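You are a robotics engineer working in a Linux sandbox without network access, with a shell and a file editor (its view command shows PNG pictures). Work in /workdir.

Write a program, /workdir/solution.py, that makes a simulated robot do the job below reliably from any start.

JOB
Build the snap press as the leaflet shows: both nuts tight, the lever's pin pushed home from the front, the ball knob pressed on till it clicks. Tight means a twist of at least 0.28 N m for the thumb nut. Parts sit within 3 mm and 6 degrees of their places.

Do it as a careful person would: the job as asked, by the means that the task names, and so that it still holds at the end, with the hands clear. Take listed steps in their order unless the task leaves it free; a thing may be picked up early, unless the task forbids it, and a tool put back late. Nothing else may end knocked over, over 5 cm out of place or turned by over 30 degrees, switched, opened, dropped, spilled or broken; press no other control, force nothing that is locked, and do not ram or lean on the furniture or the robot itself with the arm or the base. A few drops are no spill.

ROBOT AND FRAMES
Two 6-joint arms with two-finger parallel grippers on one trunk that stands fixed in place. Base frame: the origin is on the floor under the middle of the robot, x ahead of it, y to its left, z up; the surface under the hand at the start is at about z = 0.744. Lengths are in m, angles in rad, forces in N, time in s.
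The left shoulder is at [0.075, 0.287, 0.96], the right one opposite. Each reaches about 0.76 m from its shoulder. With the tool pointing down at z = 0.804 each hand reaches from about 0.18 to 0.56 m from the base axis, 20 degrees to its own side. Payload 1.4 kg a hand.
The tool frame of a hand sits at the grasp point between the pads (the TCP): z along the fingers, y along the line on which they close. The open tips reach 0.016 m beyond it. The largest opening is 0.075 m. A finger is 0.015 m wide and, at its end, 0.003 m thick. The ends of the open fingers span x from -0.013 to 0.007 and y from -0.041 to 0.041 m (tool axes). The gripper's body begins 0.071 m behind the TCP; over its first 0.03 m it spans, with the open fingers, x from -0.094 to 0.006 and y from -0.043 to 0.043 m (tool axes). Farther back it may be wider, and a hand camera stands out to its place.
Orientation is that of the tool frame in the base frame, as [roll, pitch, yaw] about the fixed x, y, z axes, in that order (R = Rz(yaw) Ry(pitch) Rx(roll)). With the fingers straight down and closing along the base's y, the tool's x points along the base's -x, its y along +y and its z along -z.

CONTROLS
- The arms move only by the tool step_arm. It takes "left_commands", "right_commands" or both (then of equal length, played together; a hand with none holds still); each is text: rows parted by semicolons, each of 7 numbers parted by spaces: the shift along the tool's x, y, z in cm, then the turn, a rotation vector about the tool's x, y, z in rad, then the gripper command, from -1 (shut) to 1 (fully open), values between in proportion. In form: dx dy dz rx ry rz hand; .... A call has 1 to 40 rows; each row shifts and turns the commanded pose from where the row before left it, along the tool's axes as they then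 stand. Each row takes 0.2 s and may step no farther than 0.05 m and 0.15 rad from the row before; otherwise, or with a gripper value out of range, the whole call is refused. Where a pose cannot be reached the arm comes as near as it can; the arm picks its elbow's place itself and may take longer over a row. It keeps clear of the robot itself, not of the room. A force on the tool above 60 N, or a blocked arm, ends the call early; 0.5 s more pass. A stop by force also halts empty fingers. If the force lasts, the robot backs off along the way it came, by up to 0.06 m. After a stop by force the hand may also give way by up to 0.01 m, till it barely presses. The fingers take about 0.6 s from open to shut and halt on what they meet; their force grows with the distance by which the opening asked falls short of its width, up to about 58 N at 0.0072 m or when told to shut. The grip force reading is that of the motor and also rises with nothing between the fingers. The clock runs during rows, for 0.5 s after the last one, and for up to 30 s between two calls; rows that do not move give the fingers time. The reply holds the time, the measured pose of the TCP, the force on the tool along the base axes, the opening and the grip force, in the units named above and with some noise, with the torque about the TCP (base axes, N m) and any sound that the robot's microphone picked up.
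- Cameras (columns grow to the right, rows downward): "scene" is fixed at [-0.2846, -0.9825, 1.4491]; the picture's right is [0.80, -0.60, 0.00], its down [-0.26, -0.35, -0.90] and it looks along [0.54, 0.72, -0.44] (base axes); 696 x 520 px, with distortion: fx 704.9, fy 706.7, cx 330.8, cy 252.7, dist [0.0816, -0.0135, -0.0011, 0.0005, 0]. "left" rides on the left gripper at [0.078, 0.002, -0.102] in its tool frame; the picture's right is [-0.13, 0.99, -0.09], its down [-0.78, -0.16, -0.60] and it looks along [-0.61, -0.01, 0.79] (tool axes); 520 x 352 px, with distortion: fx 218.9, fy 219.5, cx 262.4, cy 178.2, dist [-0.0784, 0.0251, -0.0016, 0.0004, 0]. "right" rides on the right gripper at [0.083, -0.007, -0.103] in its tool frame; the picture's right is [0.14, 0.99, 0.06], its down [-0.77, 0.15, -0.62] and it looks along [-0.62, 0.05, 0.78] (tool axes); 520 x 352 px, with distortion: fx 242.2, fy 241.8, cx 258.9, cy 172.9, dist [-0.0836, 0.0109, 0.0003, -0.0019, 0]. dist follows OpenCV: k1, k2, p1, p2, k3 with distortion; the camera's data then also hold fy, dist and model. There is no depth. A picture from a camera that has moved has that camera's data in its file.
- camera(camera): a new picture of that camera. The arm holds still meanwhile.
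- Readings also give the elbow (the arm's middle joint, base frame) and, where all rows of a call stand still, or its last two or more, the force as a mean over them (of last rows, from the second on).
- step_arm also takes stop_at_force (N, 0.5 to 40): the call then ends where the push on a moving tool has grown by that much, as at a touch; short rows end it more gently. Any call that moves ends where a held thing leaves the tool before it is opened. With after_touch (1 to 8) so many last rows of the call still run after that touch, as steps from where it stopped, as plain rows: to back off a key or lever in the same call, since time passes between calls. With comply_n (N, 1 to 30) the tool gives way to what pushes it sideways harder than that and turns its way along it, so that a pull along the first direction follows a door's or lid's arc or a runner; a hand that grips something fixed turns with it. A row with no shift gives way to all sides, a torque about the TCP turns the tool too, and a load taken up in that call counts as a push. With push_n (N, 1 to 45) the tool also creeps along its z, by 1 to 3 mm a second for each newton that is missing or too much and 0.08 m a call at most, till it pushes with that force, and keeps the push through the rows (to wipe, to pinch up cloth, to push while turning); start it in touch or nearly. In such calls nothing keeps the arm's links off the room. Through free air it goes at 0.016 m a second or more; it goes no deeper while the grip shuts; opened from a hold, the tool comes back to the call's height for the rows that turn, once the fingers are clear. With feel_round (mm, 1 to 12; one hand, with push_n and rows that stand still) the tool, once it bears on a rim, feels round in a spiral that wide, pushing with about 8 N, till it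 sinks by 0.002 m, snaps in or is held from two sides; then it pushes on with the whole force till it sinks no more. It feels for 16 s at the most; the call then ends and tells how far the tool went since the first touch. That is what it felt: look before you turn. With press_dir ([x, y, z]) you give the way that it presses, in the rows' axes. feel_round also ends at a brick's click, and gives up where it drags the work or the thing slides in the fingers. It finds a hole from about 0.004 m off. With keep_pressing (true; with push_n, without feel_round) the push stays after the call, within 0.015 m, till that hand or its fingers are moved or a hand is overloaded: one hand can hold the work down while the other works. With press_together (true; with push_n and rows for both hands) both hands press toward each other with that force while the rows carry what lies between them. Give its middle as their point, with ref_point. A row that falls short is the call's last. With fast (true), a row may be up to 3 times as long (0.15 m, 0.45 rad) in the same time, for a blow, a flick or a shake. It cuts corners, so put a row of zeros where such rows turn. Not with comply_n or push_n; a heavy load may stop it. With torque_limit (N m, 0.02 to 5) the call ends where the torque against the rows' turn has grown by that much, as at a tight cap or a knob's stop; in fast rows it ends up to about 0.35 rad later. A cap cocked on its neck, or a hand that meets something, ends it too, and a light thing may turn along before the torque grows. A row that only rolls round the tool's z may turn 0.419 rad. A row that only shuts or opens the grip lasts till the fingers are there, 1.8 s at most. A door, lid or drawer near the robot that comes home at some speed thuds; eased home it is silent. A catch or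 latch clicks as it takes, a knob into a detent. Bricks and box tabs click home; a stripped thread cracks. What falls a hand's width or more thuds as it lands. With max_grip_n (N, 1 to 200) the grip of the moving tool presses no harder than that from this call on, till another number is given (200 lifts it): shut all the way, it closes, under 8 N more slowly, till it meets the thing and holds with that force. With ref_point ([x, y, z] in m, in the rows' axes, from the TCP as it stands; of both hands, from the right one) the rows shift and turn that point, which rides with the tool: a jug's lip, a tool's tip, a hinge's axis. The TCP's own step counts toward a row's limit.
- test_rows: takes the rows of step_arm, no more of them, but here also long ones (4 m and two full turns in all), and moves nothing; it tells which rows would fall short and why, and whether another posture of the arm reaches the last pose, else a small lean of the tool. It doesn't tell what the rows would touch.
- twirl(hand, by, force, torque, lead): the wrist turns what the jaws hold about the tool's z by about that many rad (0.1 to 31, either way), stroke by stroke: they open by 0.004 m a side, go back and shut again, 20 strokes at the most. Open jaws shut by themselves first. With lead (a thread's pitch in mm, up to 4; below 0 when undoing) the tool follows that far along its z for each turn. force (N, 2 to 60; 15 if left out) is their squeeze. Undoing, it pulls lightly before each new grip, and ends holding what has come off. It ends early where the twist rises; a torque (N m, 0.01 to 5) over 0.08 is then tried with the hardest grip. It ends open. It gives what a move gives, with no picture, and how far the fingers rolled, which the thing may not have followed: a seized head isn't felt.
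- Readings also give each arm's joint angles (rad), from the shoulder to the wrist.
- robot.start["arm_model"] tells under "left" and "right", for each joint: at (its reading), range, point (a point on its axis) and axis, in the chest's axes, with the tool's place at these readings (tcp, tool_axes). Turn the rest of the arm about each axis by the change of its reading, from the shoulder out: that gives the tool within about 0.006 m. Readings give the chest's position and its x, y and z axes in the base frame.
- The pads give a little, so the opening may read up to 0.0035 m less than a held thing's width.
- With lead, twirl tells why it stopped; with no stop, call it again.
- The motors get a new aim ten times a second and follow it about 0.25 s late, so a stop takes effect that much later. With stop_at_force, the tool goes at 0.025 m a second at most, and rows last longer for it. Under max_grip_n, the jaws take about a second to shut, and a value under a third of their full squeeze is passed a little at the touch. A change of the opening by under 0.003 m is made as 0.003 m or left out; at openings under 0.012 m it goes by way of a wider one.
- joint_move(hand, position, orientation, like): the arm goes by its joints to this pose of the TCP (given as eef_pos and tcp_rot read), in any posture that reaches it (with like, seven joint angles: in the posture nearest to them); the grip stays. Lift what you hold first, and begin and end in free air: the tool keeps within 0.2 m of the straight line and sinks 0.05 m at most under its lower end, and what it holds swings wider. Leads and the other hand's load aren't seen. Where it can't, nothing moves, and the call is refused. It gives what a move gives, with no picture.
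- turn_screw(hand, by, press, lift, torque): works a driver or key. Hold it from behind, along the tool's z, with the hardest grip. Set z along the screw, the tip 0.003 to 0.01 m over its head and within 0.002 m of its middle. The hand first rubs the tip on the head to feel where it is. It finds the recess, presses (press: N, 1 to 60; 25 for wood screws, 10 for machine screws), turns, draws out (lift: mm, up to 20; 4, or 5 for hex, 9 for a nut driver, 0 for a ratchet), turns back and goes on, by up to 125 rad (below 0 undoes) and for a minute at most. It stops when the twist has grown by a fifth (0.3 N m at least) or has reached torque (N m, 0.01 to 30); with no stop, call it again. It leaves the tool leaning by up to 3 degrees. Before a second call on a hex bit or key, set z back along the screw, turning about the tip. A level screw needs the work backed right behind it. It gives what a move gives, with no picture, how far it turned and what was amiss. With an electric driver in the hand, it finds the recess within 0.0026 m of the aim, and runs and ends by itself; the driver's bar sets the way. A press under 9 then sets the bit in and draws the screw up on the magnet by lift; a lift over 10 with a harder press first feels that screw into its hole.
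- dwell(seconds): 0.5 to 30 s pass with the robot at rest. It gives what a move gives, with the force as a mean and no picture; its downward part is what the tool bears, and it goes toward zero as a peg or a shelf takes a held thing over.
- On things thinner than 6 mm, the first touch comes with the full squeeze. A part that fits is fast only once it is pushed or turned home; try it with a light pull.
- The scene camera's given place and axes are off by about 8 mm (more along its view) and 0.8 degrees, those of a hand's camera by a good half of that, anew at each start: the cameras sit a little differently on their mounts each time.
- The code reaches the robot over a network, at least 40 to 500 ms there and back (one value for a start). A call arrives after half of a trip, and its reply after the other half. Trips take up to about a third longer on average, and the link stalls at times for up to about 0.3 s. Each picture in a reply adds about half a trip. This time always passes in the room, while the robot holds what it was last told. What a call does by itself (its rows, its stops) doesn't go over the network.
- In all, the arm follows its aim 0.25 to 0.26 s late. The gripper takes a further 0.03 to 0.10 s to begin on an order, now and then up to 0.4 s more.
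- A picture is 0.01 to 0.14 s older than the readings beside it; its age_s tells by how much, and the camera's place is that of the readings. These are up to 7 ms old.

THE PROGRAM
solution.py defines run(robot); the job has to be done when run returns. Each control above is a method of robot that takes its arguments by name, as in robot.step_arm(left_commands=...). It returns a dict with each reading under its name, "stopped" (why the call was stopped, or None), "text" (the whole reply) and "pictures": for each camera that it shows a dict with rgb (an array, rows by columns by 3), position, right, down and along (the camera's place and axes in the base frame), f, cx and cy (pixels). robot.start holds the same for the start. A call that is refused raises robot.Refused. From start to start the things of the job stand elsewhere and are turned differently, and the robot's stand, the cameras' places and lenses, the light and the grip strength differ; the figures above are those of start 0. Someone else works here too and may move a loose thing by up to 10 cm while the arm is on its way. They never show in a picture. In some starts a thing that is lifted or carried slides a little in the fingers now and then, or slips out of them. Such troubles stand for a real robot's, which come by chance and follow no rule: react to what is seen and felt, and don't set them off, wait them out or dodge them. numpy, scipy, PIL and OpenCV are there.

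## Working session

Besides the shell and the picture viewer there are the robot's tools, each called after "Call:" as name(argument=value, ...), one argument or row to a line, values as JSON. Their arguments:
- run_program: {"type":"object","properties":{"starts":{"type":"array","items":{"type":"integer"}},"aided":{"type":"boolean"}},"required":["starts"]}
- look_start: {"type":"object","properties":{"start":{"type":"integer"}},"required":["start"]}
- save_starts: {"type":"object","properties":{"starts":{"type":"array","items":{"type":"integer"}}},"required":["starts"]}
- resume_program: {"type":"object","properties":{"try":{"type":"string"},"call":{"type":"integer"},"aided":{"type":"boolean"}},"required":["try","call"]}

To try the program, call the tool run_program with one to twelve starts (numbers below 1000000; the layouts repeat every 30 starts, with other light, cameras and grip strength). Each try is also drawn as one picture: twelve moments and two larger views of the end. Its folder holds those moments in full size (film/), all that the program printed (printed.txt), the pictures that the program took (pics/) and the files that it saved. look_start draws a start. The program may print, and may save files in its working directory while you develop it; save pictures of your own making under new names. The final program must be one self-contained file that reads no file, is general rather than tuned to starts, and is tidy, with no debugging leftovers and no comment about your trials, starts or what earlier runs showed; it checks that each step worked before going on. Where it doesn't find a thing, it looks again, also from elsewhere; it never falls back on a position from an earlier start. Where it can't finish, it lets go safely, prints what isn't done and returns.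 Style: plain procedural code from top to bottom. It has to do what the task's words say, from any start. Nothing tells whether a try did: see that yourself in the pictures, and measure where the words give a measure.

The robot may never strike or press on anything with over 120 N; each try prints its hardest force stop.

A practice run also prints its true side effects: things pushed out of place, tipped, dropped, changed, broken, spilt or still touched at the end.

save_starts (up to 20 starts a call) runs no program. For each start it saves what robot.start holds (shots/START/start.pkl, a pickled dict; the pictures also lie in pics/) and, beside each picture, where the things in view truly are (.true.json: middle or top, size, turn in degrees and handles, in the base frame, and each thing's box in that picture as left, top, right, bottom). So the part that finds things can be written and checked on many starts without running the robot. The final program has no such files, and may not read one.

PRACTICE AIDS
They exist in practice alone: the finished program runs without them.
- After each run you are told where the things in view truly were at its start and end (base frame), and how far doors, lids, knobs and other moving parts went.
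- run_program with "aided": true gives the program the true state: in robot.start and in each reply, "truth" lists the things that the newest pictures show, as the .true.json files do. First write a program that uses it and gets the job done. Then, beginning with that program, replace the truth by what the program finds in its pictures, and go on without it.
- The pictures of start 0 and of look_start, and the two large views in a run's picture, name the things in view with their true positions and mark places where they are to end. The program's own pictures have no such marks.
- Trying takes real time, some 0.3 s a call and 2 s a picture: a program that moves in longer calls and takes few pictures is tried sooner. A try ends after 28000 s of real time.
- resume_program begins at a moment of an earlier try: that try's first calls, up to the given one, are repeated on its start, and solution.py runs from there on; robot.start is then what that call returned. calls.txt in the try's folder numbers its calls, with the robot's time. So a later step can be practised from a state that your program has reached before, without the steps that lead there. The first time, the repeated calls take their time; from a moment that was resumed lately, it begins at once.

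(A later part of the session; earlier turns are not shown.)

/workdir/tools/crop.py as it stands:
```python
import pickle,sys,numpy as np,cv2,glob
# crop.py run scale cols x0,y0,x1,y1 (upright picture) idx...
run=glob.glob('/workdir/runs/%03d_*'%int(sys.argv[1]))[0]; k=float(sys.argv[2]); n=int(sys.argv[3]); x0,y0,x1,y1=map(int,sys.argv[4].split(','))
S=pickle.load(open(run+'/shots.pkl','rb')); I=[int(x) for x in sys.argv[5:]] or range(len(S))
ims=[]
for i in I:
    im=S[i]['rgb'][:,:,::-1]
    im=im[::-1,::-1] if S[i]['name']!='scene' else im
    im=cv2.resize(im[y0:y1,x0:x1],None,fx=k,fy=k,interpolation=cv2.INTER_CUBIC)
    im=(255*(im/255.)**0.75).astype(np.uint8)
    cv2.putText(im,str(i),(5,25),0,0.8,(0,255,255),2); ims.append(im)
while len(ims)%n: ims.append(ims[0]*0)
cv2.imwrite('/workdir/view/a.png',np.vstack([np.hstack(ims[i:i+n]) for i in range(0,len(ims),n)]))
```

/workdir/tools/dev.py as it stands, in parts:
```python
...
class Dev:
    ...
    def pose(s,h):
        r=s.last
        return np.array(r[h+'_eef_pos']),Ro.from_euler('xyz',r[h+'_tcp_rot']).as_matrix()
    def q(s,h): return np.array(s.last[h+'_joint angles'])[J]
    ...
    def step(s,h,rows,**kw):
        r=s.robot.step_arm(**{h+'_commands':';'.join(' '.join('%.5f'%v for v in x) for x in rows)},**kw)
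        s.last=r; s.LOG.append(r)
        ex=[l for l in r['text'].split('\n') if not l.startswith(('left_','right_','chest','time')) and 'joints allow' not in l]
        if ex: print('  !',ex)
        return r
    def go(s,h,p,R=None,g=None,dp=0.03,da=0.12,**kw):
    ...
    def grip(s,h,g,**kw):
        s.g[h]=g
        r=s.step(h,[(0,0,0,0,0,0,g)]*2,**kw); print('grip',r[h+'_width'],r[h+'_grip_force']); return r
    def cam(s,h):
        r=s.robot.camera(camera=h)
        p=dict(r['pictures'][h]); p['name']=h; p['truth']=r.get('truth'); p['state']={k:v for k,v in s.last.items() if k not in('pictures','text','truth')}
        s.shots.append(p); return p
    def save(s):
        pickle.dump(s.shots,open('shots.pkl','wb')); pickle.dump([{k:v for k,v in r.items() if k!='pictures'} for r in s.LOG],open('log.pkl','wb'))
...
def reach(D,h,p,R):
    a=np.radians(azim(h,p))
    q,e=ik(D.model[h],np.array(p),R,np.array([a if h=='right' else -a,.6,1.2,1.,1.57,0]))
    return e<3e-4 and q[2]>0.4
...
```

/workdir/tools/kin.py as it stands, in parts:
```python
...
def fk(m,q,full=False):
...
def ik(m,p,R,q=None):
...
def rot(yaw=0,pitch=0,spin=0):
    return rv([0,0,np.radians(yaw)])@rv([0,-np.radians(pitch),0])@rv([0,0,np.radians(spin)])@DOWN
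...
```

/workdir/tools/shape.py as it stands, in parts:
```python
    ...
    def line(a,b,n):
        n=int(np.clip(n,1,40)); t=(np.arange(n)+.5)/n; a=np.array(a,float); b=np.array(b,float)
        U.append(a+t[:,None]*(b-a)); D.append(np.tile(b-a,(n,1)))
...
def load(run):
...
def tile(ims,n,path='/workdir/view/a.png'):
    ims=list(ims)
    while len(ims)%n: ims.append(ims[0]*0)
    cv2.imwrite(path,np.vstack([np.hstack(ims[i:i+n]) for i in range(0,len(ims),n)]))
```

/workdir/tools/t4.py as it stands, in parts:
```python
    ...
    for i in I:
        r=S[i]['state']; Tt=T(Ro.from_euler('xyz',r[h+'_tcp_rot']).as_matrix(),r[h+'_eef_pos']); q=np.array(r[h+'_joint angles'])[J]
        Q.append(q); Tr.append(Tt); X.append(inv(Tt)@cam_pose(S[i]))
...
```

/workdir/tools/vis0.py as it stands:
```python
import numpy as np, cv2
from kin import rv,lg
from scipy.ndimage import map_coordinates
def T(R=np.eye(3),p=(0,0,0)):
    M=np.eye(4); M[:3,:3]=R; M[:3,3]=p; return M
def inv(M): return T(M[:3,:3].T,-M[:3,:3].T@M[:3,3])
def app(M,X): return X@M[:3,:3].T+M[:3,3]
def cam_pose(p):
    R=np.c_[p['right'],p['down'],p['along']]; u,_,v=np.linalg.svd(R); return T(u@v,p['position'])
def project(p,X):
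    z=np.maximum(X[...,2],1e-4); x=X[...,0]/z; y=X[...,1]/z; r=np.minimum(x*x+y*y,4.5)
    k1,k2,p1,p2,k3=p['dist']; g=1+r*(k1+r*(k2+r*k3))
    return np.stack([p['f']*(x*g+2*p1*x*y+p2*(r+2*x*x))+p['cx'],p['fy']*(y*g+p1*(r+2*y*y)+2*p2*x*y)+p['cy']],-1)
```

```bash
cd /workdir; ls -la --time-style=full-iso runs/007_start2 runs/007_start5 | grep -E "out.npy|solution|film.png"; python3 - <<'E'
import numpy as np
np.set_printoptions(precision=1,suppress=True,linewidth=200)
a=np.load('runs/007_start2/out.npy'); b=np.load('runs/007_start5/out.npy')
for i,(x,y) in enumerate(zip(a,b)):
    if i<58 and i%2: continue
    print(i,'%5.1f'%((x[0]-a[0,0])*1000),' '.join('%3.0f'%v for v in (x[6:12]-a[0,:6])*1000*[1,-1,1,1,1,1]),'|',' '.join('%5.1f'%v for v in (x[12:15]-a[0,12:15])*1000),'|',' '.join('%4.1f'%v for v in x[18:21]),'||',' '.join('%3.0f'%v for v in (y[6:12]-b[0,:6])*1000*[1,-1,1,1,1,1]))
E
```

```text
-rw-r--r-- 1 agent agent 1300294 1970-01-01 00:00:00.000000000 +0000 film.png
-rw-r--r-- 1 agent agent   16528 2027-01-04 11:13:07.523174239 +0000 out.npy
-rw-r--r-- 1 agent agent     964 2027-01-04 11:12:13.137963970 +0000 solution.py
-rw-r--r-- 1 agent agent 1259794 1970-01-01 00:00:00.000000000 +0000 film.png
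-rw-r--r-- 1 agent agent   16528 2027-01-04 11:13:08.844765885 +0000 out.npy
-rw-r--r-- 1 agent agent     964 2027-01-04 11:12:17.810686662 +0000 solution.py
0   0.0  -4  14  12   1  -3  -0 |   0.0   0.0   0.0 | -1.2 -1.5  0.4 ||  -7   8   3   1  -3  -4
2   4.0   1  10   5   6  -1   3 |  -0.9   2.0   0.8 | -0.5 -0.7  0.1 ||  -3  10  10  -1  -3  -2
4   8.0   3  10   5   6  -1   3 |  -1.0   2.7   0.9 |  0.5  0.4 -0.3 ||   2   8  10   6   1   0
6  12.0  12  10  10  13  10  10 |  -4.8   3.1  -1.2 | -2.8 -1.8 -0.4 ||   7  10  12   9   6  10
8  16.0  13  12  17  11  11  12 |  -6.5   3.3  -2.3 |  1.3  1.0  1.8 ||  11  10  13   9   6  12
10  20.0  17  12  24  11  15  12 |  -8.7   4.0  -4.3 |  0.6  0.6  0.0 ||  18  12  31   8  17  14
12  24.0  22  12  22  22  20  21 | -11.7   4.2  -4.8 | -0.2 -0.2 -1.0 ||  21  14  31  15  22  21
14  24.0  24  12  22  22  20  21 | -12.0   4.6  -4.8 |  0.9  0.8  0.5 ||  21  12  31  15  22  21
16  20.0  22  12  19  25  20  21 | -11.6   4.3  -4.3 | -1.2 -0.5 -1.0 ||  19  12  19  20  22  21
18  16.0  19  10  12  27  18  21 |  -9.7   3.8  -2.2 | -0.6 -0.3  0.2 ||  18  12  15  18  17  17
20  12.0  17  10   6  20  15  14 |  -6.8   4.9  -0.1 | -1.6 -1.5 -0.5 ||  18  12   1  22  17  15
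22   8.0  13  12   6  11  13  14 |  -4.0   4.8   0.6 |  0.9  0.5  0.3 ||  11  12   6   6  13  14
24   4.0  10  10   6  11  13  10 |  -3.1   3.4   0.0 | -2.9 -3.0  0.0 ||   9  10   5   8  13  12
26   0.0   6   5  -4  11  11   8 |  -0.7   2.7   0.3 | -0.7 -0.5  0.0 ||   5   8   3   8  11   8
28  -4.0  -0   5  -2   1  -3  -0 |   2.1   2.7   0.6 | -1.5 -1.2 -1.3 ||   2   7   3  -6   6   0
30  -8.0  -2  -4 -13   1  -3  -2 |   4.6   2.5   0.3 | -1.8 -0.9 -0.8 ||  -1   5   1  -6   4  -2
32 -12.0  -6  -4 -15  -3  -6 -11 |   6.6   1.7   0.4 |  0.7  0.2  0.0 ||  -8   0  -2 -10  -8 -11
34 -16.0 -11  -7 -16  -3  -8 -13 |   7.4   0.3  -0.8 | -2.4 -1.2 -0.7 || -10  -4  -6 -10 -10 -11
36 -20.0 -16 -14 -16 -20 -17 -19 |  11.7   0.8  -2.7 | -0.1 -0.5 -0.5 || -14  -9 -15 -22 -11 -14
38 -20.0 -18 -13 -16 -20 -18 -19 |  12.0   0.1  -2.7 |  0.0 -0.6 -0.1 || -15  -9 -11 -25 -11 -14
40 -16.0 -14 -13 -15 -18 -15 -18 |  10.7   1.1  -2.8 |  0.3 -0.9 -0.1 || -15  -7  -6 -25 -11 -14
42 -12.0 -13 -13 -11 -20 -15 -18 |   9.6   1.3  -3.8 |  1.2  1.3  0.1 || -12  -9  -6 -15 -11 -14
44  -8.0 -11 -13  -1 -15 -13  -9 |   5.9   0.0  -7.4 |  0.7  1.2 -0.1 || -12  -7  -4 -15 -11 -13
46  -4.0  -7 -11   3 -15  -8  -9 |   4.8   0.9  -8.0 |  2.0  1.0 -0.2 ||  -8  -7  -1 -11  -6 -11
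48   0.0  -4 -11   8  -4  -8  -2 |   0.9   0.6  -9.7 | -0.7 -1.5 -1.0 ||  -3  -7  12 -11  -6  -9
50   4.0  -0  -9   8  -4  -8  -2 |   0.2   1.7  -9.3 |  1.9  0.9  0.0 ||   2  -7  12  -8   1   1
52   8.0   3  -9   6   9  -3  -2 |  -3.2   1.7  -9.5 |  0.8  0.2  0.4 ||   5  -2  19  -3   4   1
54  12.0   6  -9   6  13   1   5 |  -4.6   2.8  -9.2 |  0.8  0.4  0.0 ||  11   0  19   2  10  10
56  16.0  12   3  15  13   3  10 |  -7.0   3.7  -6.5 |  1.6  1.8  0.1 ||  11   3  20   2  10  10
58  18.0  13   1  13  22  10  15 |  -8.6   2.7  -6.8 | -0.5  0.4 -0.2 ||  16  10  32   6  15  12
59  18.0  13   1  13  22  10  15 |  -8.6   2.7  -6.8 |  0.1 -0.5 -0.4 ||  16  10  32   6  15  12
60  18.0  13   1  13  22  10  15 |  -8.6   2.7  -6.8 |  0.5 -1.0  0.0 ||  16  10  32   6  15  12
61  18.0  13   1  13  22  10  15 |  -8.6   2.7  -6.8 |  0.3  0.2 -1.0 ||  16  10  32   6  15  12
62  18.5  15   1  13  23  10  15 |  -9.2   3.2  -6.6 | -0.3 -1.2 -0.9 ||  16  10  32   6  15  12
63  19.0  15   1  13  23  10  17 |  -9.3   3.5  -6.6 |  0.5  0.4  0.1 ||  16  10  32   6  15  12
64  19.5  15   1  13  23  10  17 |  -9.3   3.4  -6.6 |  1.9 -0.1  0.1 ||  16  10  32   6  15  12
65  20.0  15   1  13  23  10  17 |  -9.3   3.4  -6.6 |  0.9  0.5 -0.4 ||  16  12  32   6  15  12
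66  20.5  17   1  13  23  10  17 |  -9.5   3.6  -6.6 | -0.1 -0.3 -0.8 ||  16  12  32   6  15  12
67  21.0  19   5  17  22  11  19 | -10.4   4.2  -5.9 |  2.2  0.5  0.3 ||  16  12  32   6  15  12
68  21.5  19   5  17  22  11  19 | -10.4   4.2  -6.0 |  1.1  0.0  0.1 ||  18  12  32   4  15  14
69  22.0  19   5  17  22  11  19 | -10.4   4.2  -6.0 |  2.2  1.5  0.2 ||  19  12  32   4  17  15
70  22.5  19   5  17  22  11  19 | -10.4   4.2  -6.0 |  1.2  0.4  0.0 ||  19  10  32  15  22  19
71  23.0  20   8  19  22  11  21 | -11.2   4.9  -5.4 |  2.1  2.0  0.7 ||  19  12  32  15  22  19
72  23.5  20   8  19  22  11  21 | -11.2   4.9  -5.4 |  1.1  1.3  0.6 ||  19  12  32  15  22  19
73  24.0  20   8  19  22  11  21 | -11.2   4.9  -5.4 |  1.6  0.0  0.6 ||  19  12  32  15  22  19
74 -16.0  -9   0 -13  -4 -13 -16 |   6.8   1.2   1.3 | -2.4 -1.1  0.2 ||  -8   1 -11  -4  -8  -9
75 -16.0  -9   0 -13  -4 -13 -14 |   6.9   1.0   1.4 | -1.6 -1.8  0.4 ||  -8  -2 -13  -4  -6  -9
76  24.0  24   5  17  22  22  19 | -10.8   4.8  -6.5 |  1.7  0.7  0.5 ||  21   8  32   8  20  19
77  24.0  24   5  17  22  20  19 | -10.9   5.0  -6.7 |  2.3  0.2 -0.2 ||  21   8  32   8  20  19
78 -16.0  -6  -4 -18  -4  -8  -9 |   7.7   2.8   1.8 |  1.1  0.9  0.8 ||  -8  -4 -16  -8  -6  -9
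79 -16.0  -7  -4 -18  -8  -8  -9 |   8.4   2.7   1.9 | -0.4  0.3  1.1 ||  -8  -4 -16  -8  -4  -9
80  24.0  22  10  29  16  18  22 | -11.5   3.9  -7.2 |  2.2  1.7 -0.1 ||  19   8  13  23  20  17
81  24.0  22  12  29  16  20  21 | -12.0   4.6  -6.4 |  1.6  1.2 -0.3 ||  19  10  19  23  20  17
```

```bash
cd /workdir; cat > solution.py <<'E'
import sys; sys.path.insert(0,'/workdir/tools')
from dev import *
def run(robot):
    D=Dev(robot); h='right'; m=D.model[h]
    D.go('left',[0.3,0.4,1.0],rot())
    c=list(D.pose(h)); out={}
    def path(tag,P,n=1,**kw):
        rows=[]
        for p,R in P: rows+=D.rows(*c,p,R,-1); c[:]=p,R
        r=D.step(h,rows+[(0,0,0,0,0,0,-1)]*n,**kw)
        out.setdefault(tag,[]).append((*c,*D.pose(h),np.array(r[h+'_ft_force']),np.array(r[h+'_ft_torque']),r['time']))
    p1=np.array([0.5,-0.03,0.92]); R1=rot(25,25)
    path('a',[(p1,R1)])
    for ax in (2,1,0):
        for sg,n in((-1,8),(1,12)):
            for i in range(n): path('a',[(c[0]+np.eye(3)[ax]*sg*(0.002 if ax==2 else 0.001),R1)])
    rs=np.random.RandomState(0)
    for k in range(6):
        p=p1+rs.randn(3)*0.004; q,e=ik(m,p,R1,D.q(h)); amp=np.array([.012,.025,.025,.02,.02,.02])
        path('d',[fk(m,q+amp*(-1)**(i//2)*(1-(i//2)/12)) for i in range(24)]+[(p,R1)])
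    for k in range(6):
        p=p1+rs.randn(3)*0.004; q,e=ik(m,p,R1,D.q(h)); amp=np.array([.012,.025,.025,.02,.02,.02])*1.3
        path('e',[fk(m,q+amp*(-1)**i*(1-i/16)) for i in range(16)]+[(p,R1)])
    path('p',[(np.array([0.40,-0.02,0.92]),R1),(np.array([0.40,-0.02,0.77]),R1)])
    for i in range(14):
        path('p',[(c[0]-[0,0,.006],R1)],4)
        if np.linalg.norm(D.last[h+'_ft_force'])>25: break
    path('p',[(np.array([0.40,-0.02,0.8]),R1)],4)
    pickle.dump(out,open('out.pkl','wb'))
E
```

```text
(no output)
```

Call:
run_program(
  starts=[2],
  aided=true,
)

```text
start 2: the program ran to its end; ended at 188 s after 84 calls; force stops 0; side effects: none; picture: runs/008_start2/film.png
truly, at the start (base frame, m): die table middle [0.451, 0.172, 0.752], turned -159.0 degrees; edge fence middle [0.556, -0.412, 0.759], turned -179.0 degrees; lower die middle [0.55, -0.139, 0.78], turned -171.0 degrees; return spring middle [0.434, -0.124, 0.794], turned -70.0 degrees; return spring middle [0.472, -0.229, 0.794], turned -70.0 degrees; guide bar middle [0.388, 0.337, 0.769], turned -89.0 degrees; ram middle [0.583, -0.25, 0.799], turned -10.0 degrees; press head middle [0.614, 0.387, 0.774], turned -74.0 degrees; press lever middle [0.46, 0.355, 0.772], turned -89.0 degrees; pivot pin middle [0.567, -0.195, 0.775], turned -4.0 degrees; thumb nut middle [0.453, -0.176, 0.776], turned 80.0 degrees; thumb nut middle [0.491, -0.281, 0.776], turned 68.0 degrees; ball knob middle [0.381, -0.209, 0.761], turned -163.0 degrees; peg board middle [0.462, -0.202, 0.76], turned -70.0 degrees; pin rack middle [0.567, -0.195, 0.763], turned -74.0 degrees; parts board middle [0.468, 0.339, 0.754], turned -89.0 degrees
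truly, at the end (base frame, m): die table middle [0.451, 0.172, 0.752], turned -159.0 degrees; edge fence middle [0.556, -0.412, 0.759], turned -179.0 degrees; lower die middle [0.55, -0.139, 0.78], turned -171.0 degrees; return spring middle [0.434, -0.124, 0.794], turned -70.0 degrees; return spring middle [0.472, -0.229, 0.794], turned -70.0 degrees; guide bar middle [0.388, 0.337, 0.769], turned -89.0 degrees; ram middle [0.583, -0.25, 0.799], turned -10.0 degrees; press head middle [0.614, 0.387, 0.774], turned -74.0 degrees; press lever middle [0.46, 0.355, 0.772], turned -89.0 degrees; pivot pin middle [0.567, -0.195, 0.775], turned -4.0 degrees; thumb nut middle [0.453, -0.176, 0.776], turned 80.0 degrees; thumb nut middle [0.491, -0.281, 0.776], turned 68.0 degrees; ball knob middle [0.381, -0.209, 0.761], turned -163.0 degrees; peg board middle [0.462, -0.202, 0.76], turned -70.0 degrees; pin rack middle [0.567, -0.195, 0.763], turned -74.0 degrees; parts board middle [0.468, 0.339, 0.754], turned -89.0 degrees
left [0.3 0.4 1. ] err [-3.7 -0.3 -1.5] [0.49 0.4  0.32] F [-2.4, -0.9, -0.7] w 0.075 3.0
```

```bash
cd /workdir; cat > tools/t5.py <<'E'
from kin import *
import sys,glob
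o=pickle.load(open(glob.glob('runs/008_*')[0]+'/out.pkl','rb')); m=pickle.load(open('shots/2/start.pkl','rb'))['arm_model']['right']
f=lambda v,k=1:' '.join('%5.1f'%(x*k) for x in v)
for t in 'adep':
    print(t)
    for i,(pc,Rc,p,R,F,M,tm) in enumerate(o[t]):
        qc,_=ik(m,pc,Rc); q,_=ik(m,p,R); _,_,ax,pt=fk(m,q,True); tau=np.cross(ax,p-pt)@F+ax@M
        if t=='a': print(f(pc-o[t][0][0],1000),'|',f(p-o[t][0][0],1000),'|',f(q-qc,1000))
        else: print(f(p-pc,1000),'|',f(q-qc,1000),*(('|',f(F),'|',f(tau,10),'%.4f'%p[2]) if t=='p' else ()))
E
python3 tools/t5.py
```

```text
a
  0.0   0.0   0.0 |  -1.7  -2.3   2.8 |  -2.5 -12.3   9.7   3.8  -1.2   1.1
  0.0   0.0  -2.0 |  -0.3  -1.0   2.3 |  -2.1  -8.7  -1.2   6.0  -1.6   3.1
  0.0   0.0  -4.0 |   0.7  -0.7   2.4 |  -2.6  -6.9 -11.8  11.8  -1.5   2.5
  0.0   0.0  -6.0 |   0.4  -0.9   0.2 |  -2.6  -9.1  -7.3   9.5  -1.5   2.5
  0.0   0.0  -8.0 |   0.6  -0.9  -1.8 |  -2.8  -7.1 -10.9  12.1  -1.7   2.3
  0.0   0.0 -10.0 |   1.4  -0.4  -2.7 |  -2.8  -3.6 -21.1  17.8  -1.6   2.3
  0.0   0.0 -12.0 |   1.0  -0.3  -5.0 |  -2.2  -7.8 -12.2  11.1  -1.5   1.9
  0.0   0.0 -14.0 |   0.7  -0.3  -7.4 |  -2.0  -6.9 -12.6  12.6  -2.1   1.2
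  0.0   0.0 -16.0 |   0.7  -0.2  -8.5 |  -1.8  -6.9 -16.2  16.2  -2.0   1.4
  0.0   0.0 -14.0 |   0.7  -0.3  -8.4 |  -2.0  -6.8  -8.8   8.7  -2.1   1.2
  0.0   0.0 -12.0 |   0.8  -0.3  -8.4 |  -2.1  -6.1  -2.1   1.2  -2.1   1.1
  0.0   0.0 -10.0 |   0.0  -0.8  -8.4 |  -2.3  -7.2   6.9  -3.8  -3.0   0.2
  0.0   0.0  -8.0 |   0.4  -0.3  -6.1 |  -1.7  -6.4   5.0  -4.5  -2.1   1.5
  0.0   0.0  -6.0 |   0.2  -0.9  -5.1 |  -2.7  -6.6   8.7  -6.1  -3.1  -0.2
  0.0   0.0  -4.0 |   0.8  -0.5  -1.8 |  -2.4  -6.4   4.0  -4.6  -2.3   0.8
  0.0   0.0  -2.0 |   0.2  -0.6  -1.0 |  -2.1  -5.7   6.8  -5.1  -2.5   1.3
  0.0   0.0   0.0 |   0.3  -0.6   1.7 |  -2.2  -6.4   5.5  -4.1  -2.4   1.2
  0.0   0.0   2.0 |   0.1  -0.7   3.0 |  -2.2  -5.2   5.7  -3.5  -2.6   1.2
  0.0   0.0   4.0 |   0.7  -0.4   6.3 |  -2.2  -6.5   3.7  -4.2  -2.2   1.1
  0.0   0.0   6.0 |   0.4  -0.6   7.7 |  -2.2  -7.3   7.2  -5.9  -2.3   1.1
  0.0   0.0   8.0 |   0.0  -1.2   9.0 |  -3.0  -5.9   6.6  -2.7  -3.1   0.6
  0.0  -1.0   8.0 |   0.0  -1.2   9.1 |  -1.3  -2.9   1.0  -0.1  -2.3   2.1
  0.0  -2.0   8.0 |   0.1  -1.9   8.9 |  -0.7  -1.5  -0.5   0.2  -1.3   4.4
  0.0  -3.0   8.0 |   0.5  -2.2   8.9 |   0.1   2.4  -7.3   3.1  -0.5   6.1
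  0.0  -4.0   8.0 |   0.5  -2.8   8.4 |   0.8   6.0 -12.0   6.3  -0.5   6.8
  0.0  -5.0   8.0 |  -0.5  -3.5   6.4 |   2.8   8.5  -9.6   6.6   1.9   9.0
  0.0  -6.0   8.0 |  -0.5  -4.2   6.1 |   3.3  10.5 -12.0   8.1   1.5   8.5
  0.0  -7.0   8.0 |  -2.1  -5.6   3.3 |   4.6  11.9  -5.2   8.0   2.6   8.3
  0.0  -8.0   8.0 |  -2.0  -6.5   1.8 |   5.0  13.8  -2.7   4.7   3.6   8.7
  0.0  -7.0   8.0 |  -2.0  -6.4   1.9 |   3.4  11.3   1.2   3.3   3.0   7.2
  0.0  -6.0   8.0 |  -2.1  -6.2   1.9 |   2.1   8.6   5.8   1.3   2.4   6.0
  0.0  -5.0   8.0 |  -2.2  -5.6   2.3 |   1.5   5.8   9.3  -0.4   2.3   5.5
  0.0  -4.0   8.0 |  -2.2  -5.5   2.4 |  -0.4   3.0  13.6  -2.1   0.5   3.7
  0.0  -3.0   8.0 |  -0.9  -3.7   5.6 |  -0.2   0.3   7.7  -2.6   0.7   1.7
  0.0  -2.0   8.0 |   0.0  -2.0   8.1 |  -0.1   0.4  -1.2   1.1   0.1   1.5
  0.0  -1.0   8.0 |   0.2  -2.0   8.5 |  -2.3  -4.2   5.7  -3.4  -1.7  -0.6
  0.0   0.0   8.0 |   1.0  -1.2  10.3 |  -3.3  -7.1   4.8  -4.6  -1.5  -1.8
  0.0   1.0   8.0 |   0.3  -0.1  10.3 |  -3.2  -7.8   5.5  -2.8  -3.7  -1.5
  0.0   2.0   8.0 |   0.1   0.4  10.5 |  -3.7 -12.8  13.9  -8.2  -3.7  -2.2
  0.0   3.0   8.0 |   0.2   1.0  11.1 |  -4.5 -13.4  12.6  -6.3  -4.0  -2.9
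  0.0   4.0   8.0 |   0.4   3.1  11.9 |  -2.9 -11.7   6.9  -4.4  -3.9  -3.3
 -1.0   4.0   8.0 |   0.1   3.5  11.8 |  -3.1  -7.2  -0.4  -1.7  -4.8  -5.3
 -2.0   4.0   8.0 |  -1.8   3.8   9.5 |  -1.9  -2.1  -1.9   1.7  -5.1  -3.8
 -3.0   4.0   8.0 |  -1.8   3.8   9.5 |  -3.0   2.6  -9.9   5.0  -5.6  -4.9
 -4.0   4.0   8.0 |  -3.6   3.0   5.7 |  -3.2   7.4  -5.3   4.7  -5.2  -5.5
 -5.0   4.0   8.0 |  -5.1   2.7   2.8 |  -3.5  12.6  -4.4   5.5  -6.1  -5.4
 -6.0   4.0   8.0 |  -5.3   3.0   2.8 |  -3.9  17.1 -12.1   8.7  -6.3  -5.8
 -7.0   4.0   8.0 |  -7.9   2.7   0.9 |  -2.1  12.8   2.2   2.1  -3.7  -3.9
 -8.0   4.0   8.0 |  -8.3   2.9   1.0 |  -2.8  18.5  -8.3   8.7  -5.3  -4.5
 -7.0   4.0   8.0 |  -8.3   2.8   1.0 |  -1.9  13.7  -0.2   5.4  -4.9  -3.6
 -6.0   4.0   8.0 |  -7.8   2.8   1.3 |  -1.6   8.7   7.6   0.5  -5.7  -3.5
 -5.0   4.0   8.0 |  -6.7   3.5   3.0 |  -0.2   5.2   8.1  -1.3  -4.1  -1.6
 -4.0   4.0   8.0 |  -5.5   3.7   4.9 |  -0.5   0.3  10.1  -3.6  -5.2  -1.2
 -3.0   4.0   8.0 |  -3.6   4.7   8.9 |   0.8  -5.8   7.4  -5.6  -2.9   0.3
 -2.0   4.0   8.0 |  -3.6   4.7   8.9 |   1.9 -10.5  15.5  -9.0  -2.4   1.3
 -1.0   4.0   8.0 |  -1.6   5.3  10.7 |   1.3  -7.8   4.5  -3.9  -4.3   0.5
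  0.0   4.0   8.0 |  -1.1   5.3  11.3 |   2.1 -12.6  10.9  -7.4  -2.9   2.9
  1.0   4.0   8.0 |   0.0   5.7  10.9 |   2.6 -11.1   9.9  -7.9  -2.7   3.5
  2.0   4.0   8.0 |   1.3   5.7  11.5 |   2.4 -12.2  10.0  -8.9  -2.6   3.1
  3.0   4.0   8.0 |   1.2   5.8  11.6 |   3.8 -17.2  18.3 -12.1  -2.0   4.4
  4.0   4.0   8.0 |   2.7   6.4  11.4 |   4.2 -13.1  12.1  -9.9  -1.8   4.8
d
 -1.1  -0.4  -2.5 |   0.1  -0.0   8.8  -3.5  -1.0   0.1
 -0.7   0.0   1.6 |   0.4  -2.3  -2.3   5.0   0.1   3.8
 -1.2   0.0  -1.7 |   0.5   0.8   4.0   0.3  -2.0   0.5
 -1.2   0.2  -0.3 |   0.9  -1.2   2.6   1.7  -2.5  -1.1
 -0.3  -0.7  -0.3 |  -1.3   0.5  -0.6   3.2  -2.4  -3.1
 -0.6   0.3  -0.8 |   0.6   2.0  -1.2   2.4  -1.4   1.4
e
 -1.9  -0.8  -2.0 |  -0.2   1.1   3.8   4.3  -1.9   1.8
 -1.5  -0.7  -0.8 |  -0.4   0.2   1.3   5.7  -2.7  -0.2
 -1.0   0.3  -2.6 |   1.7   5.5  -1.2   3.0   0.3  -1.1
 -0.1   0.4   0.3 |   1.1   4.4  -9.6   7.7   1.7   0.9
 -2.2  -1.4  -1.3 |   0.5  -0.7   4.1   7.2   1.3  -1.9
 -0.4  -0.3  -1.0 |  -1.0   3.6  -3.2   4.6  -3.6  -2.7
p
  0.9   2.0   5.7 |   0.4 -12.2  -4.2   8.1  -5.8  -5.3 |   0.2  -0.6  -0.2 |  -2.6   1.7   1.8   1.1   0.5  -0.1 0.7757
  0.8   1.5   5.5 |  -0.3 -12.6  -2.8   8.2  -5.5  -4.0 |   0.2   1.0   0.7 |   3.0  -4.3  -4.8  -2.2  -1.5   0.3 0.7695
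  0.7   1.8   5.4 |   0.3 -12.4  -2.8   7.8  -6.1  -5.3 |   0.3  -0.3   2.1 |  -1.7  -9.1  -5.7  -1.6   0.6  -0.2 0.7634
  1.0   1.4  11.0 |  -0.0 -26.2  -6.1  25.6  -3.5  -3.7 |  -3.2  -2.0   6.2 |   2.5 -18.4  -0.4   5.4  -1.2  -0.2 0.7630
  0.9   1.7  16.5 |   0.7 -40.0  -8.9  42.3  -3.2  -3.1 |  -3.7  -2.1   8.1 |   3.5 -25.8  -3.6   5.1  -0.5  -0.4 0.7625
  0.9   1.8  22.2 |   0.9 -54.7 -11.0  59.2  -3.1  -2.9 |  -3.5  -3.3  10.8 |  -1.5 -35.6  -7.5   5.3   0.9  -0.4 0.7622
  1.0   1.8  28.0 |   0.7 -70.3 -12.0  75.6  -3.1  -3.0 |  -6.0  -4.6  14.6 |   1.2 -45.9  -5.9   9.7   0.3  -0.7 0.7620
  1.0   1.8  33.7 |   0.7 -85.9 -12.6  91.7  -3.1  -3.0 |  -7.2  -5.0  18.8 |   3.1 -61.2 -11.6  10.1   0.0  -0.6 0.7617
  1.1   1.7  39.1 |   0.4 -100.9 -12.4 106.6  -3.3  -3.4 |  -8.3  -6.5  23.3 |   1.1 -76.8 -15.9  11.3   0.8  -0.8 0.7611
 -3.7  -3.2  -7.2 |  -1.2  11.3   9.9  -3.3  -4.3  -5.7 |  -0.1   0.1  -0.2 |   0.3   1.2   0.9   0.5  -0.0   0.3 0.7928
```

```bash
cd /workdir
cat > solution.py <<'E'
import sys; sys.path.insert(0,'/workdir/tools')
from dev import *
def run(robot):
    D=Dev(robot)
    D.go('left',[0.42,0.3,1.08],rot(0,50)); D.go('right',[0.42,-0.3,1.08],rot(0,50))
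    for h in('right','left'):
        for g in(1,0.2,-0.6,-1): D.grip(h,g); D.grip(h,g); D.cam(h)
        D.grip(h,1)
    D.go('right',[0.44,-0.06,0.92],rot(0,20))
    for p,R in(([0.44,0.12,1.0],rot(-90,35)),([0.44,0.12,0.98],rot(-70,55)),([0.48,0.12,1.0],rot(-100,40)),([0.36,0.10,1.0],rot(-40,55))):
        print(reach(D,'left',p,R)); D.go('left',p,R); D.grip('left',1); D.cam('left')
    D.go('left',[0.44,0.16,0.98],rot(-70,55))
    for yaw in (50,100,130):
        D.go('right',[0.42,-0.08,0.92],rot(yaw,10));D.grip('right',1); D.cam('left')
    D.save()
E
```

```text
(no output)
```

Call:
run_program(
  starts=[2],
  aided=true,
)

```text
start 2: the program ran to its end; ended at 72 s after 51 calls; force stops 0; side effects: none; picture: runs/009_start2/film.png
truly, at the start (base frame, m): die table middle [0.451, 0.172, 0.752], turned -159.0 degrees; edge fence middle [0.556, -0.412, 0.759], turned -179.0 degrees; lower die middle [0.55, -0.139, 0.78], turned -171.0 degrees; return spring middle [0.434, -0.124, 0.794], turned -70.0 degrees; return spring middle [0.472, -0.229, 0.794], turned -70.0 degrees; guide bar middle [0.388, 0.337, 0.769], turned -89.0 degrees; ram middle [0.583, -0.25, 0.799], turned -10.0 degrees; press head middle [0.614, 0.387, 0.774], turned -74.0 degrees; press lever middle [0.46, 0.355, 0.772], turned -89.0 degrees; pivot pin middle [0.567, -0.195, 0.775], turned -4.0 degrees; thumb nut middle [0.453, -0.176, 0.776], turned 80.0 degrees; thumb nut middle [0.491, -0.281, 0.776], turned 68.0 degrees; ball knob middle [0.381, -0.209, 0.761], turned -163.0 degrees; peg board middle [0.462, -0.202, 0.76], turned -70.0 degrees; pin rack middle [0.567, -0.195, 0.763], turned -74.0 degrees; parts board middle [0.468, 0.339,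 0.754], turned -89.0 degrees
truly, at the end (base frame, m): die table middle [0.451, 0.172, 0.752], turned -159.0 degrees; edge fence middle [0.556, -0.412, 0.759], turned -179.0 degrees; lower die middle [0.55, -0.139, 0.78], turned -171.0 degrees; return spring middle [0.434, -0.124, 0.794], turned -70.0 degrees; return spring middle [0.472, -0.229, 0.794], turned -70.0 degrees; ram middle [0.583, -0.25, 0.799], turned -10.0 degrees; press head middle [0.614, 0.387, 0.774], turned -74.0 degrees; press lever middle [0.46, 0.355, 0.772], turned -89.0 degrees; pivot pin middle [0.567, -0.195, 0.775], turned -4.0 degrees; thumb nut middle [0.453, -0.176, 0.776], turned 80.0 degrees; thumb nut middle [0.491, -0.281, 0.776], turned 68.0 degrees; ball knob middle [0.381, -0.209, 0.761], turned -163.0 degrees; peg board middle [0.462, -0.202, 0.76], turned -70.0 degrees; pin rack middle [0.567, -0.195, 0.763], turned -74.0 degrees; parts board middle [0.468, 0.339, 0.754], turned -89.0 degrees; leaflet middle [0.72, 0.04, 0.878], turned -90.0 degrees
left [0.42 0.3  1.08] err [ 0.   0.5 -2.2] [0.02 0.38 0.35] F [0.3, -0.3, 1.4] w 0.075 2.8
right [ 0.42 -0.3   1.08] err [ 0.2  1.1 -1.8] [ 0.06  0.61 -0.31] F [2.0, 0.5, 0.8] w 0.075 5.3
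grip 0.075 0.0
grip 0.075 0.1
grip 0.0451 0.0
grip 0.0451 0.0
grip 0.015 0.1
grip 0.015 0.1
grip 0.0 40.7
grip 0.0 41.0
grip 0.075 0.0
grip 0.075 0.0
grip 0.075 0.0
grip 0.0451 0.1
grip 0.0451 0.1
grip 0.015 0.1
grip 0.015 0.0
grip 0.0 40.4
grip 0.0 41.0
grip 0.0746 0.0
right [ 0.44 -0.06  0.92] err [-0.4 -5.3  3.4] [-0.02 -0.8  -0.04] F [-2.7, -0.8, -0.5] w 0.075 39.1
True
left [0.44 0.12 1.  ] err [0.9 1.4 3.3] [-0.01 -0.59  0.54] F [-2.8, 0.4, -1.4] w 0.0746 43.0
grip 0.0746 0.1
True
left [0.44 0.12 0.98] err [ 0.3 -3.3 -3.9] [ 0.36  0.68 -0.72] F [1.0, -0.5, -0.1] w 0.0746 46.9
grip 0.0746 0.1
False
left [0.48 0.12 1.  ] err [-2.6  1.9  8.1] [-1.09 -1.56  0.77] F [-1.9, 0.7, -0.4] w 0.0746 50.8
grip 0.0746 0.1
True
left [0.36 0.1  1.  ] err [ 2.2  0.9 -3.2] [ 0.74  1.32 -1.11] F [1.0, -0.5, 1.1] w 0.0746 55.3
grip 0.0746 0.1
left [0.44 0.16 0.98] err [-3.7  1.2 -1.2] [-0.04 -0.24  0.43] F [-0.5, -0.5, 0.7] w 0.0746 59.2
right [ 0.42 -0.08  0.92] err [0.4 4.2 0.7] [-0.    0.05 -0.23] F [0.2, 0.6, -0.2] w 0.075 61.8
grip 0.075 0.0
right [ 0.42 -0.08  0.92] err [ 2.7 -0.7 -6.1] [-0.36  0.2  -0.34] F [0.7, -0.3, -0.8] w 0.075 66.2
grip 0.075 0.0
right [ 0.42 -0.08  0.92] err [-0.5  0.1 -1.3] [-0.05  0.37 -0.13] F [2.0, 0.5, -0.4] w 0.075 70.0
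grip 0.075 0.0
```

```bash
cd /workdir; python3 tools/crop.py 9 1.3 3 0,0,520,352 1 2 3 8 9 10 12 13 14
```

```text
(no output)
```

View /workdir/view/a.png

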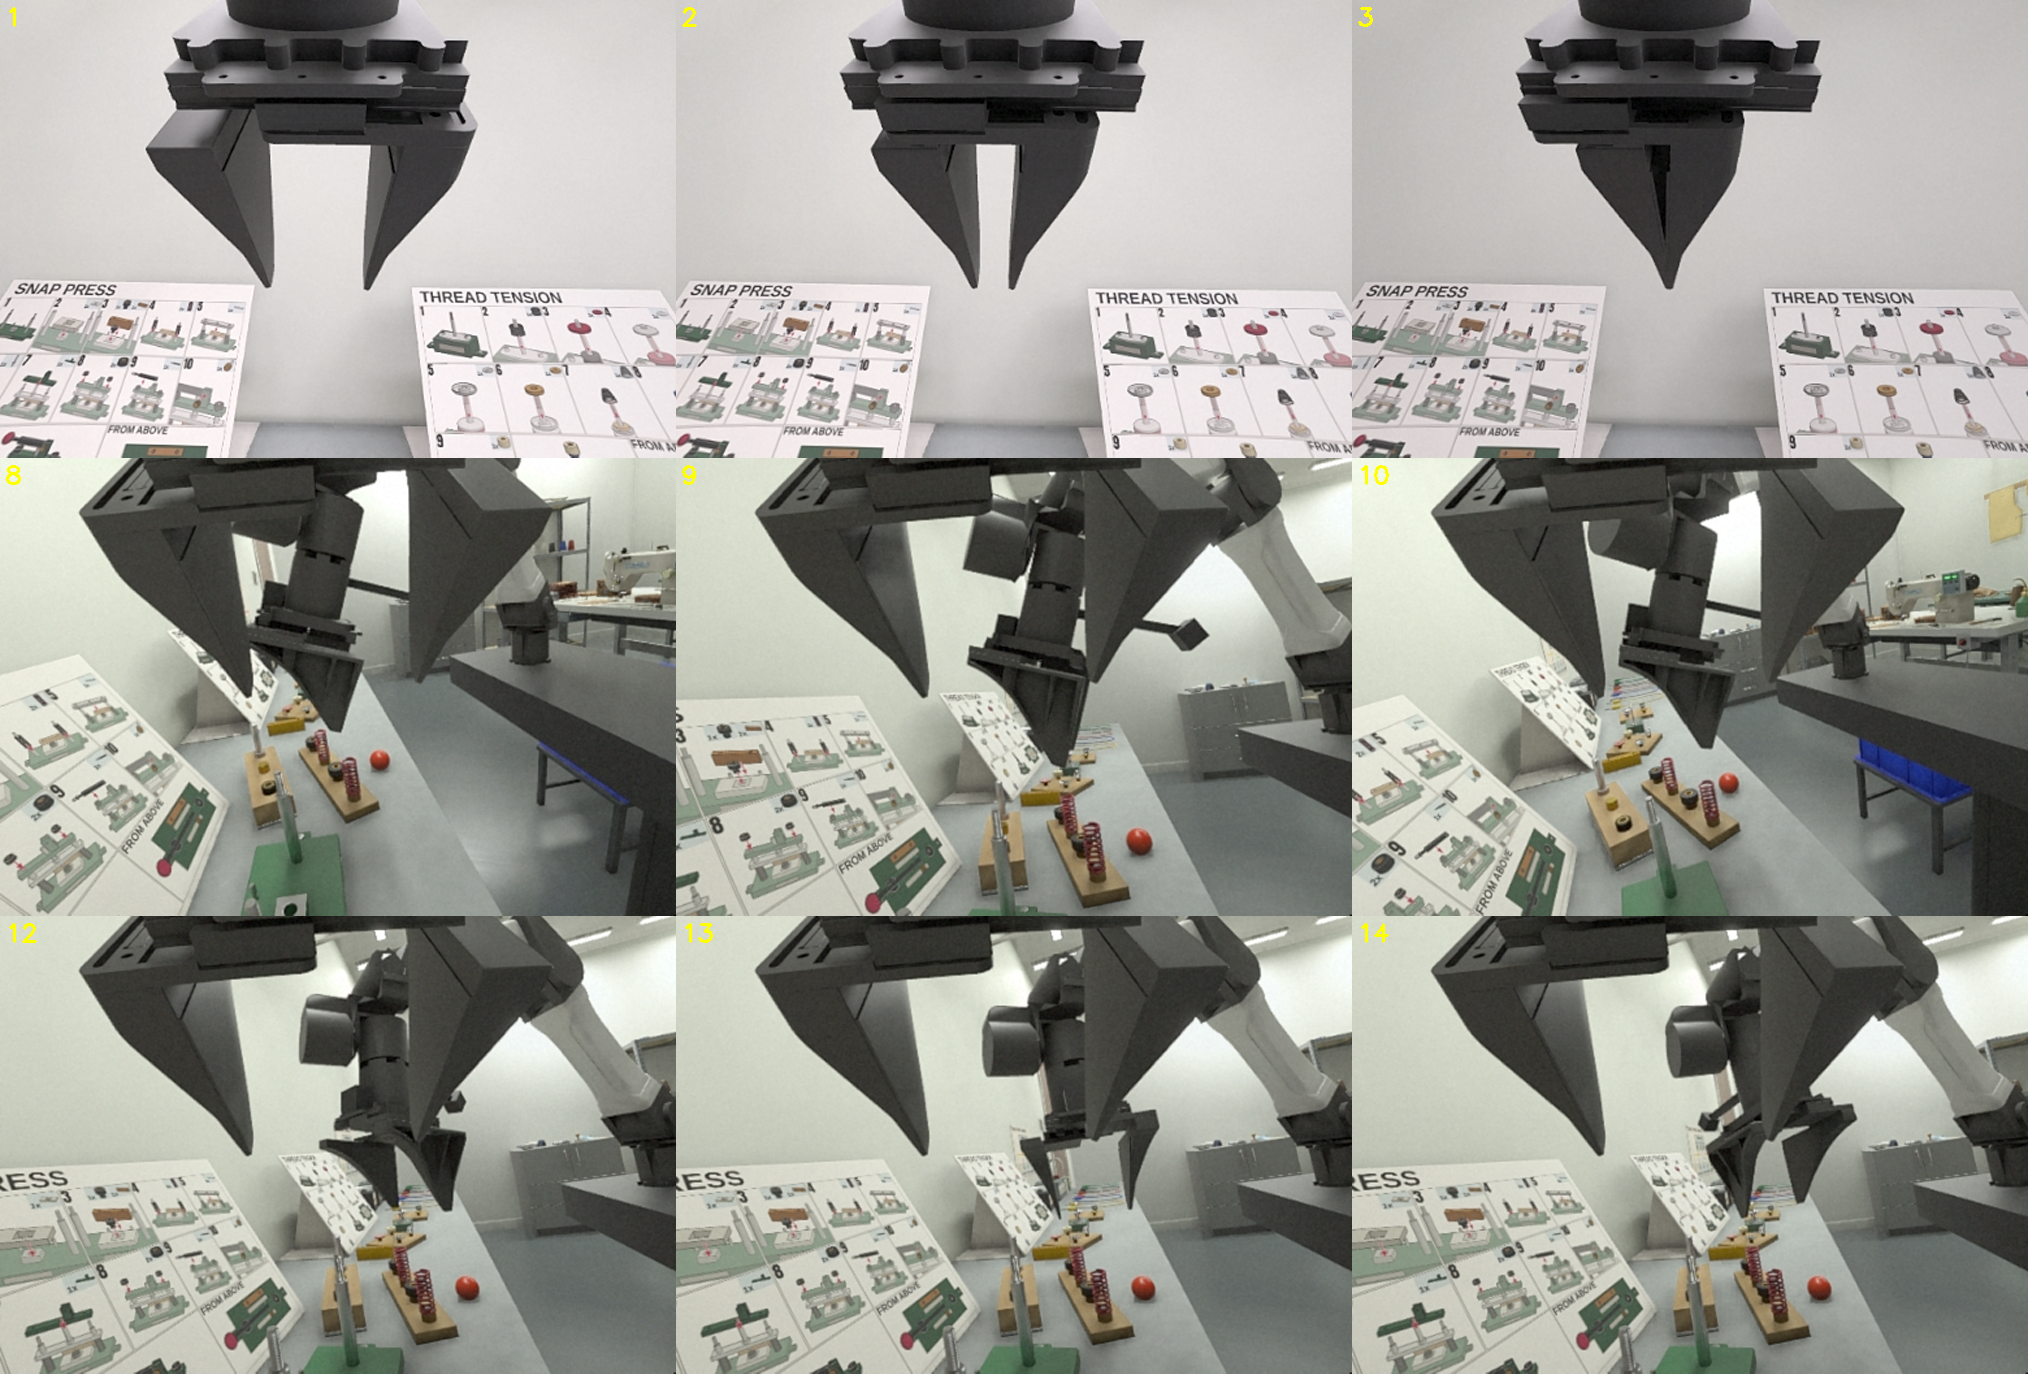

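```bash
cd /workdir; cat > tools/t6.py <<'E'
from shape import *
S=pickle.load(open('runs/009_start2/shots.pkl','rb'))
def tool(p,h): r=p['state']; return T(Ro.from_euler('xyz',r[h+'_tcp_rot']).as_matrix(),r[h+'_eef_pos'])
def rect(p,M,f,a,b,k,step):
    A,B=np.meshgrid(np.arange(a[0],a[1],1/k),np.arange(b[0],b[1],1/k)); u=project(p,app(M,f(A,B)/1000)).astype(np.float32)
    im=cv2.remap((255*(p['rgb'][:,:,::-1]/255)**.55).astype(np.uint8),u[...,0],u[...,1],cv2.INTER_CUBIC)
    for x in range(a[0],a[1],step): cv2.line(im,(int((x-a[0])*k),0),(int((x-a[0])*k),2000),(0,200,255),1); cv2.putText(im,str(x),(int((x-a[0])*k)+2,14),0,.45,(0,0,255),1)
    for x in range(b[0],b[1],step): cv2.line(im,(0,int((x-b[0])*k)),(2000,int((x-b[0])*k)),(0,200,255),1); cv2.putText(im,str(x),(2,int((x-b[0])*k)-2),0,.45,(0,0,255),1)
    return im
X=inv(tool(S[0],'right'))@cam_pose(S[0])@T(np.eye(3),[.0015,.0036,-.0003])
ims=[rect(S[0],inv(X),lambda a,b:np.stack([a,0*a+37.5,b],-1),(-100,40),(-100,40),5,20),
 rect(S[10],inv(cam_pose(S[10]))@tool(S[10],'right'),lambda a,b:np.stack([a,0*a+40,b],-1),(-200,150),(-300,50),2,50),
 rect(S[0],inv(X),lambda a,b:np.stack([0*a+5,a,b],-1),(-80,95),(-120,55),4,20)]
tile(ims,3)
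E
python3 tools/t6.py
```

```text
(no output)
```

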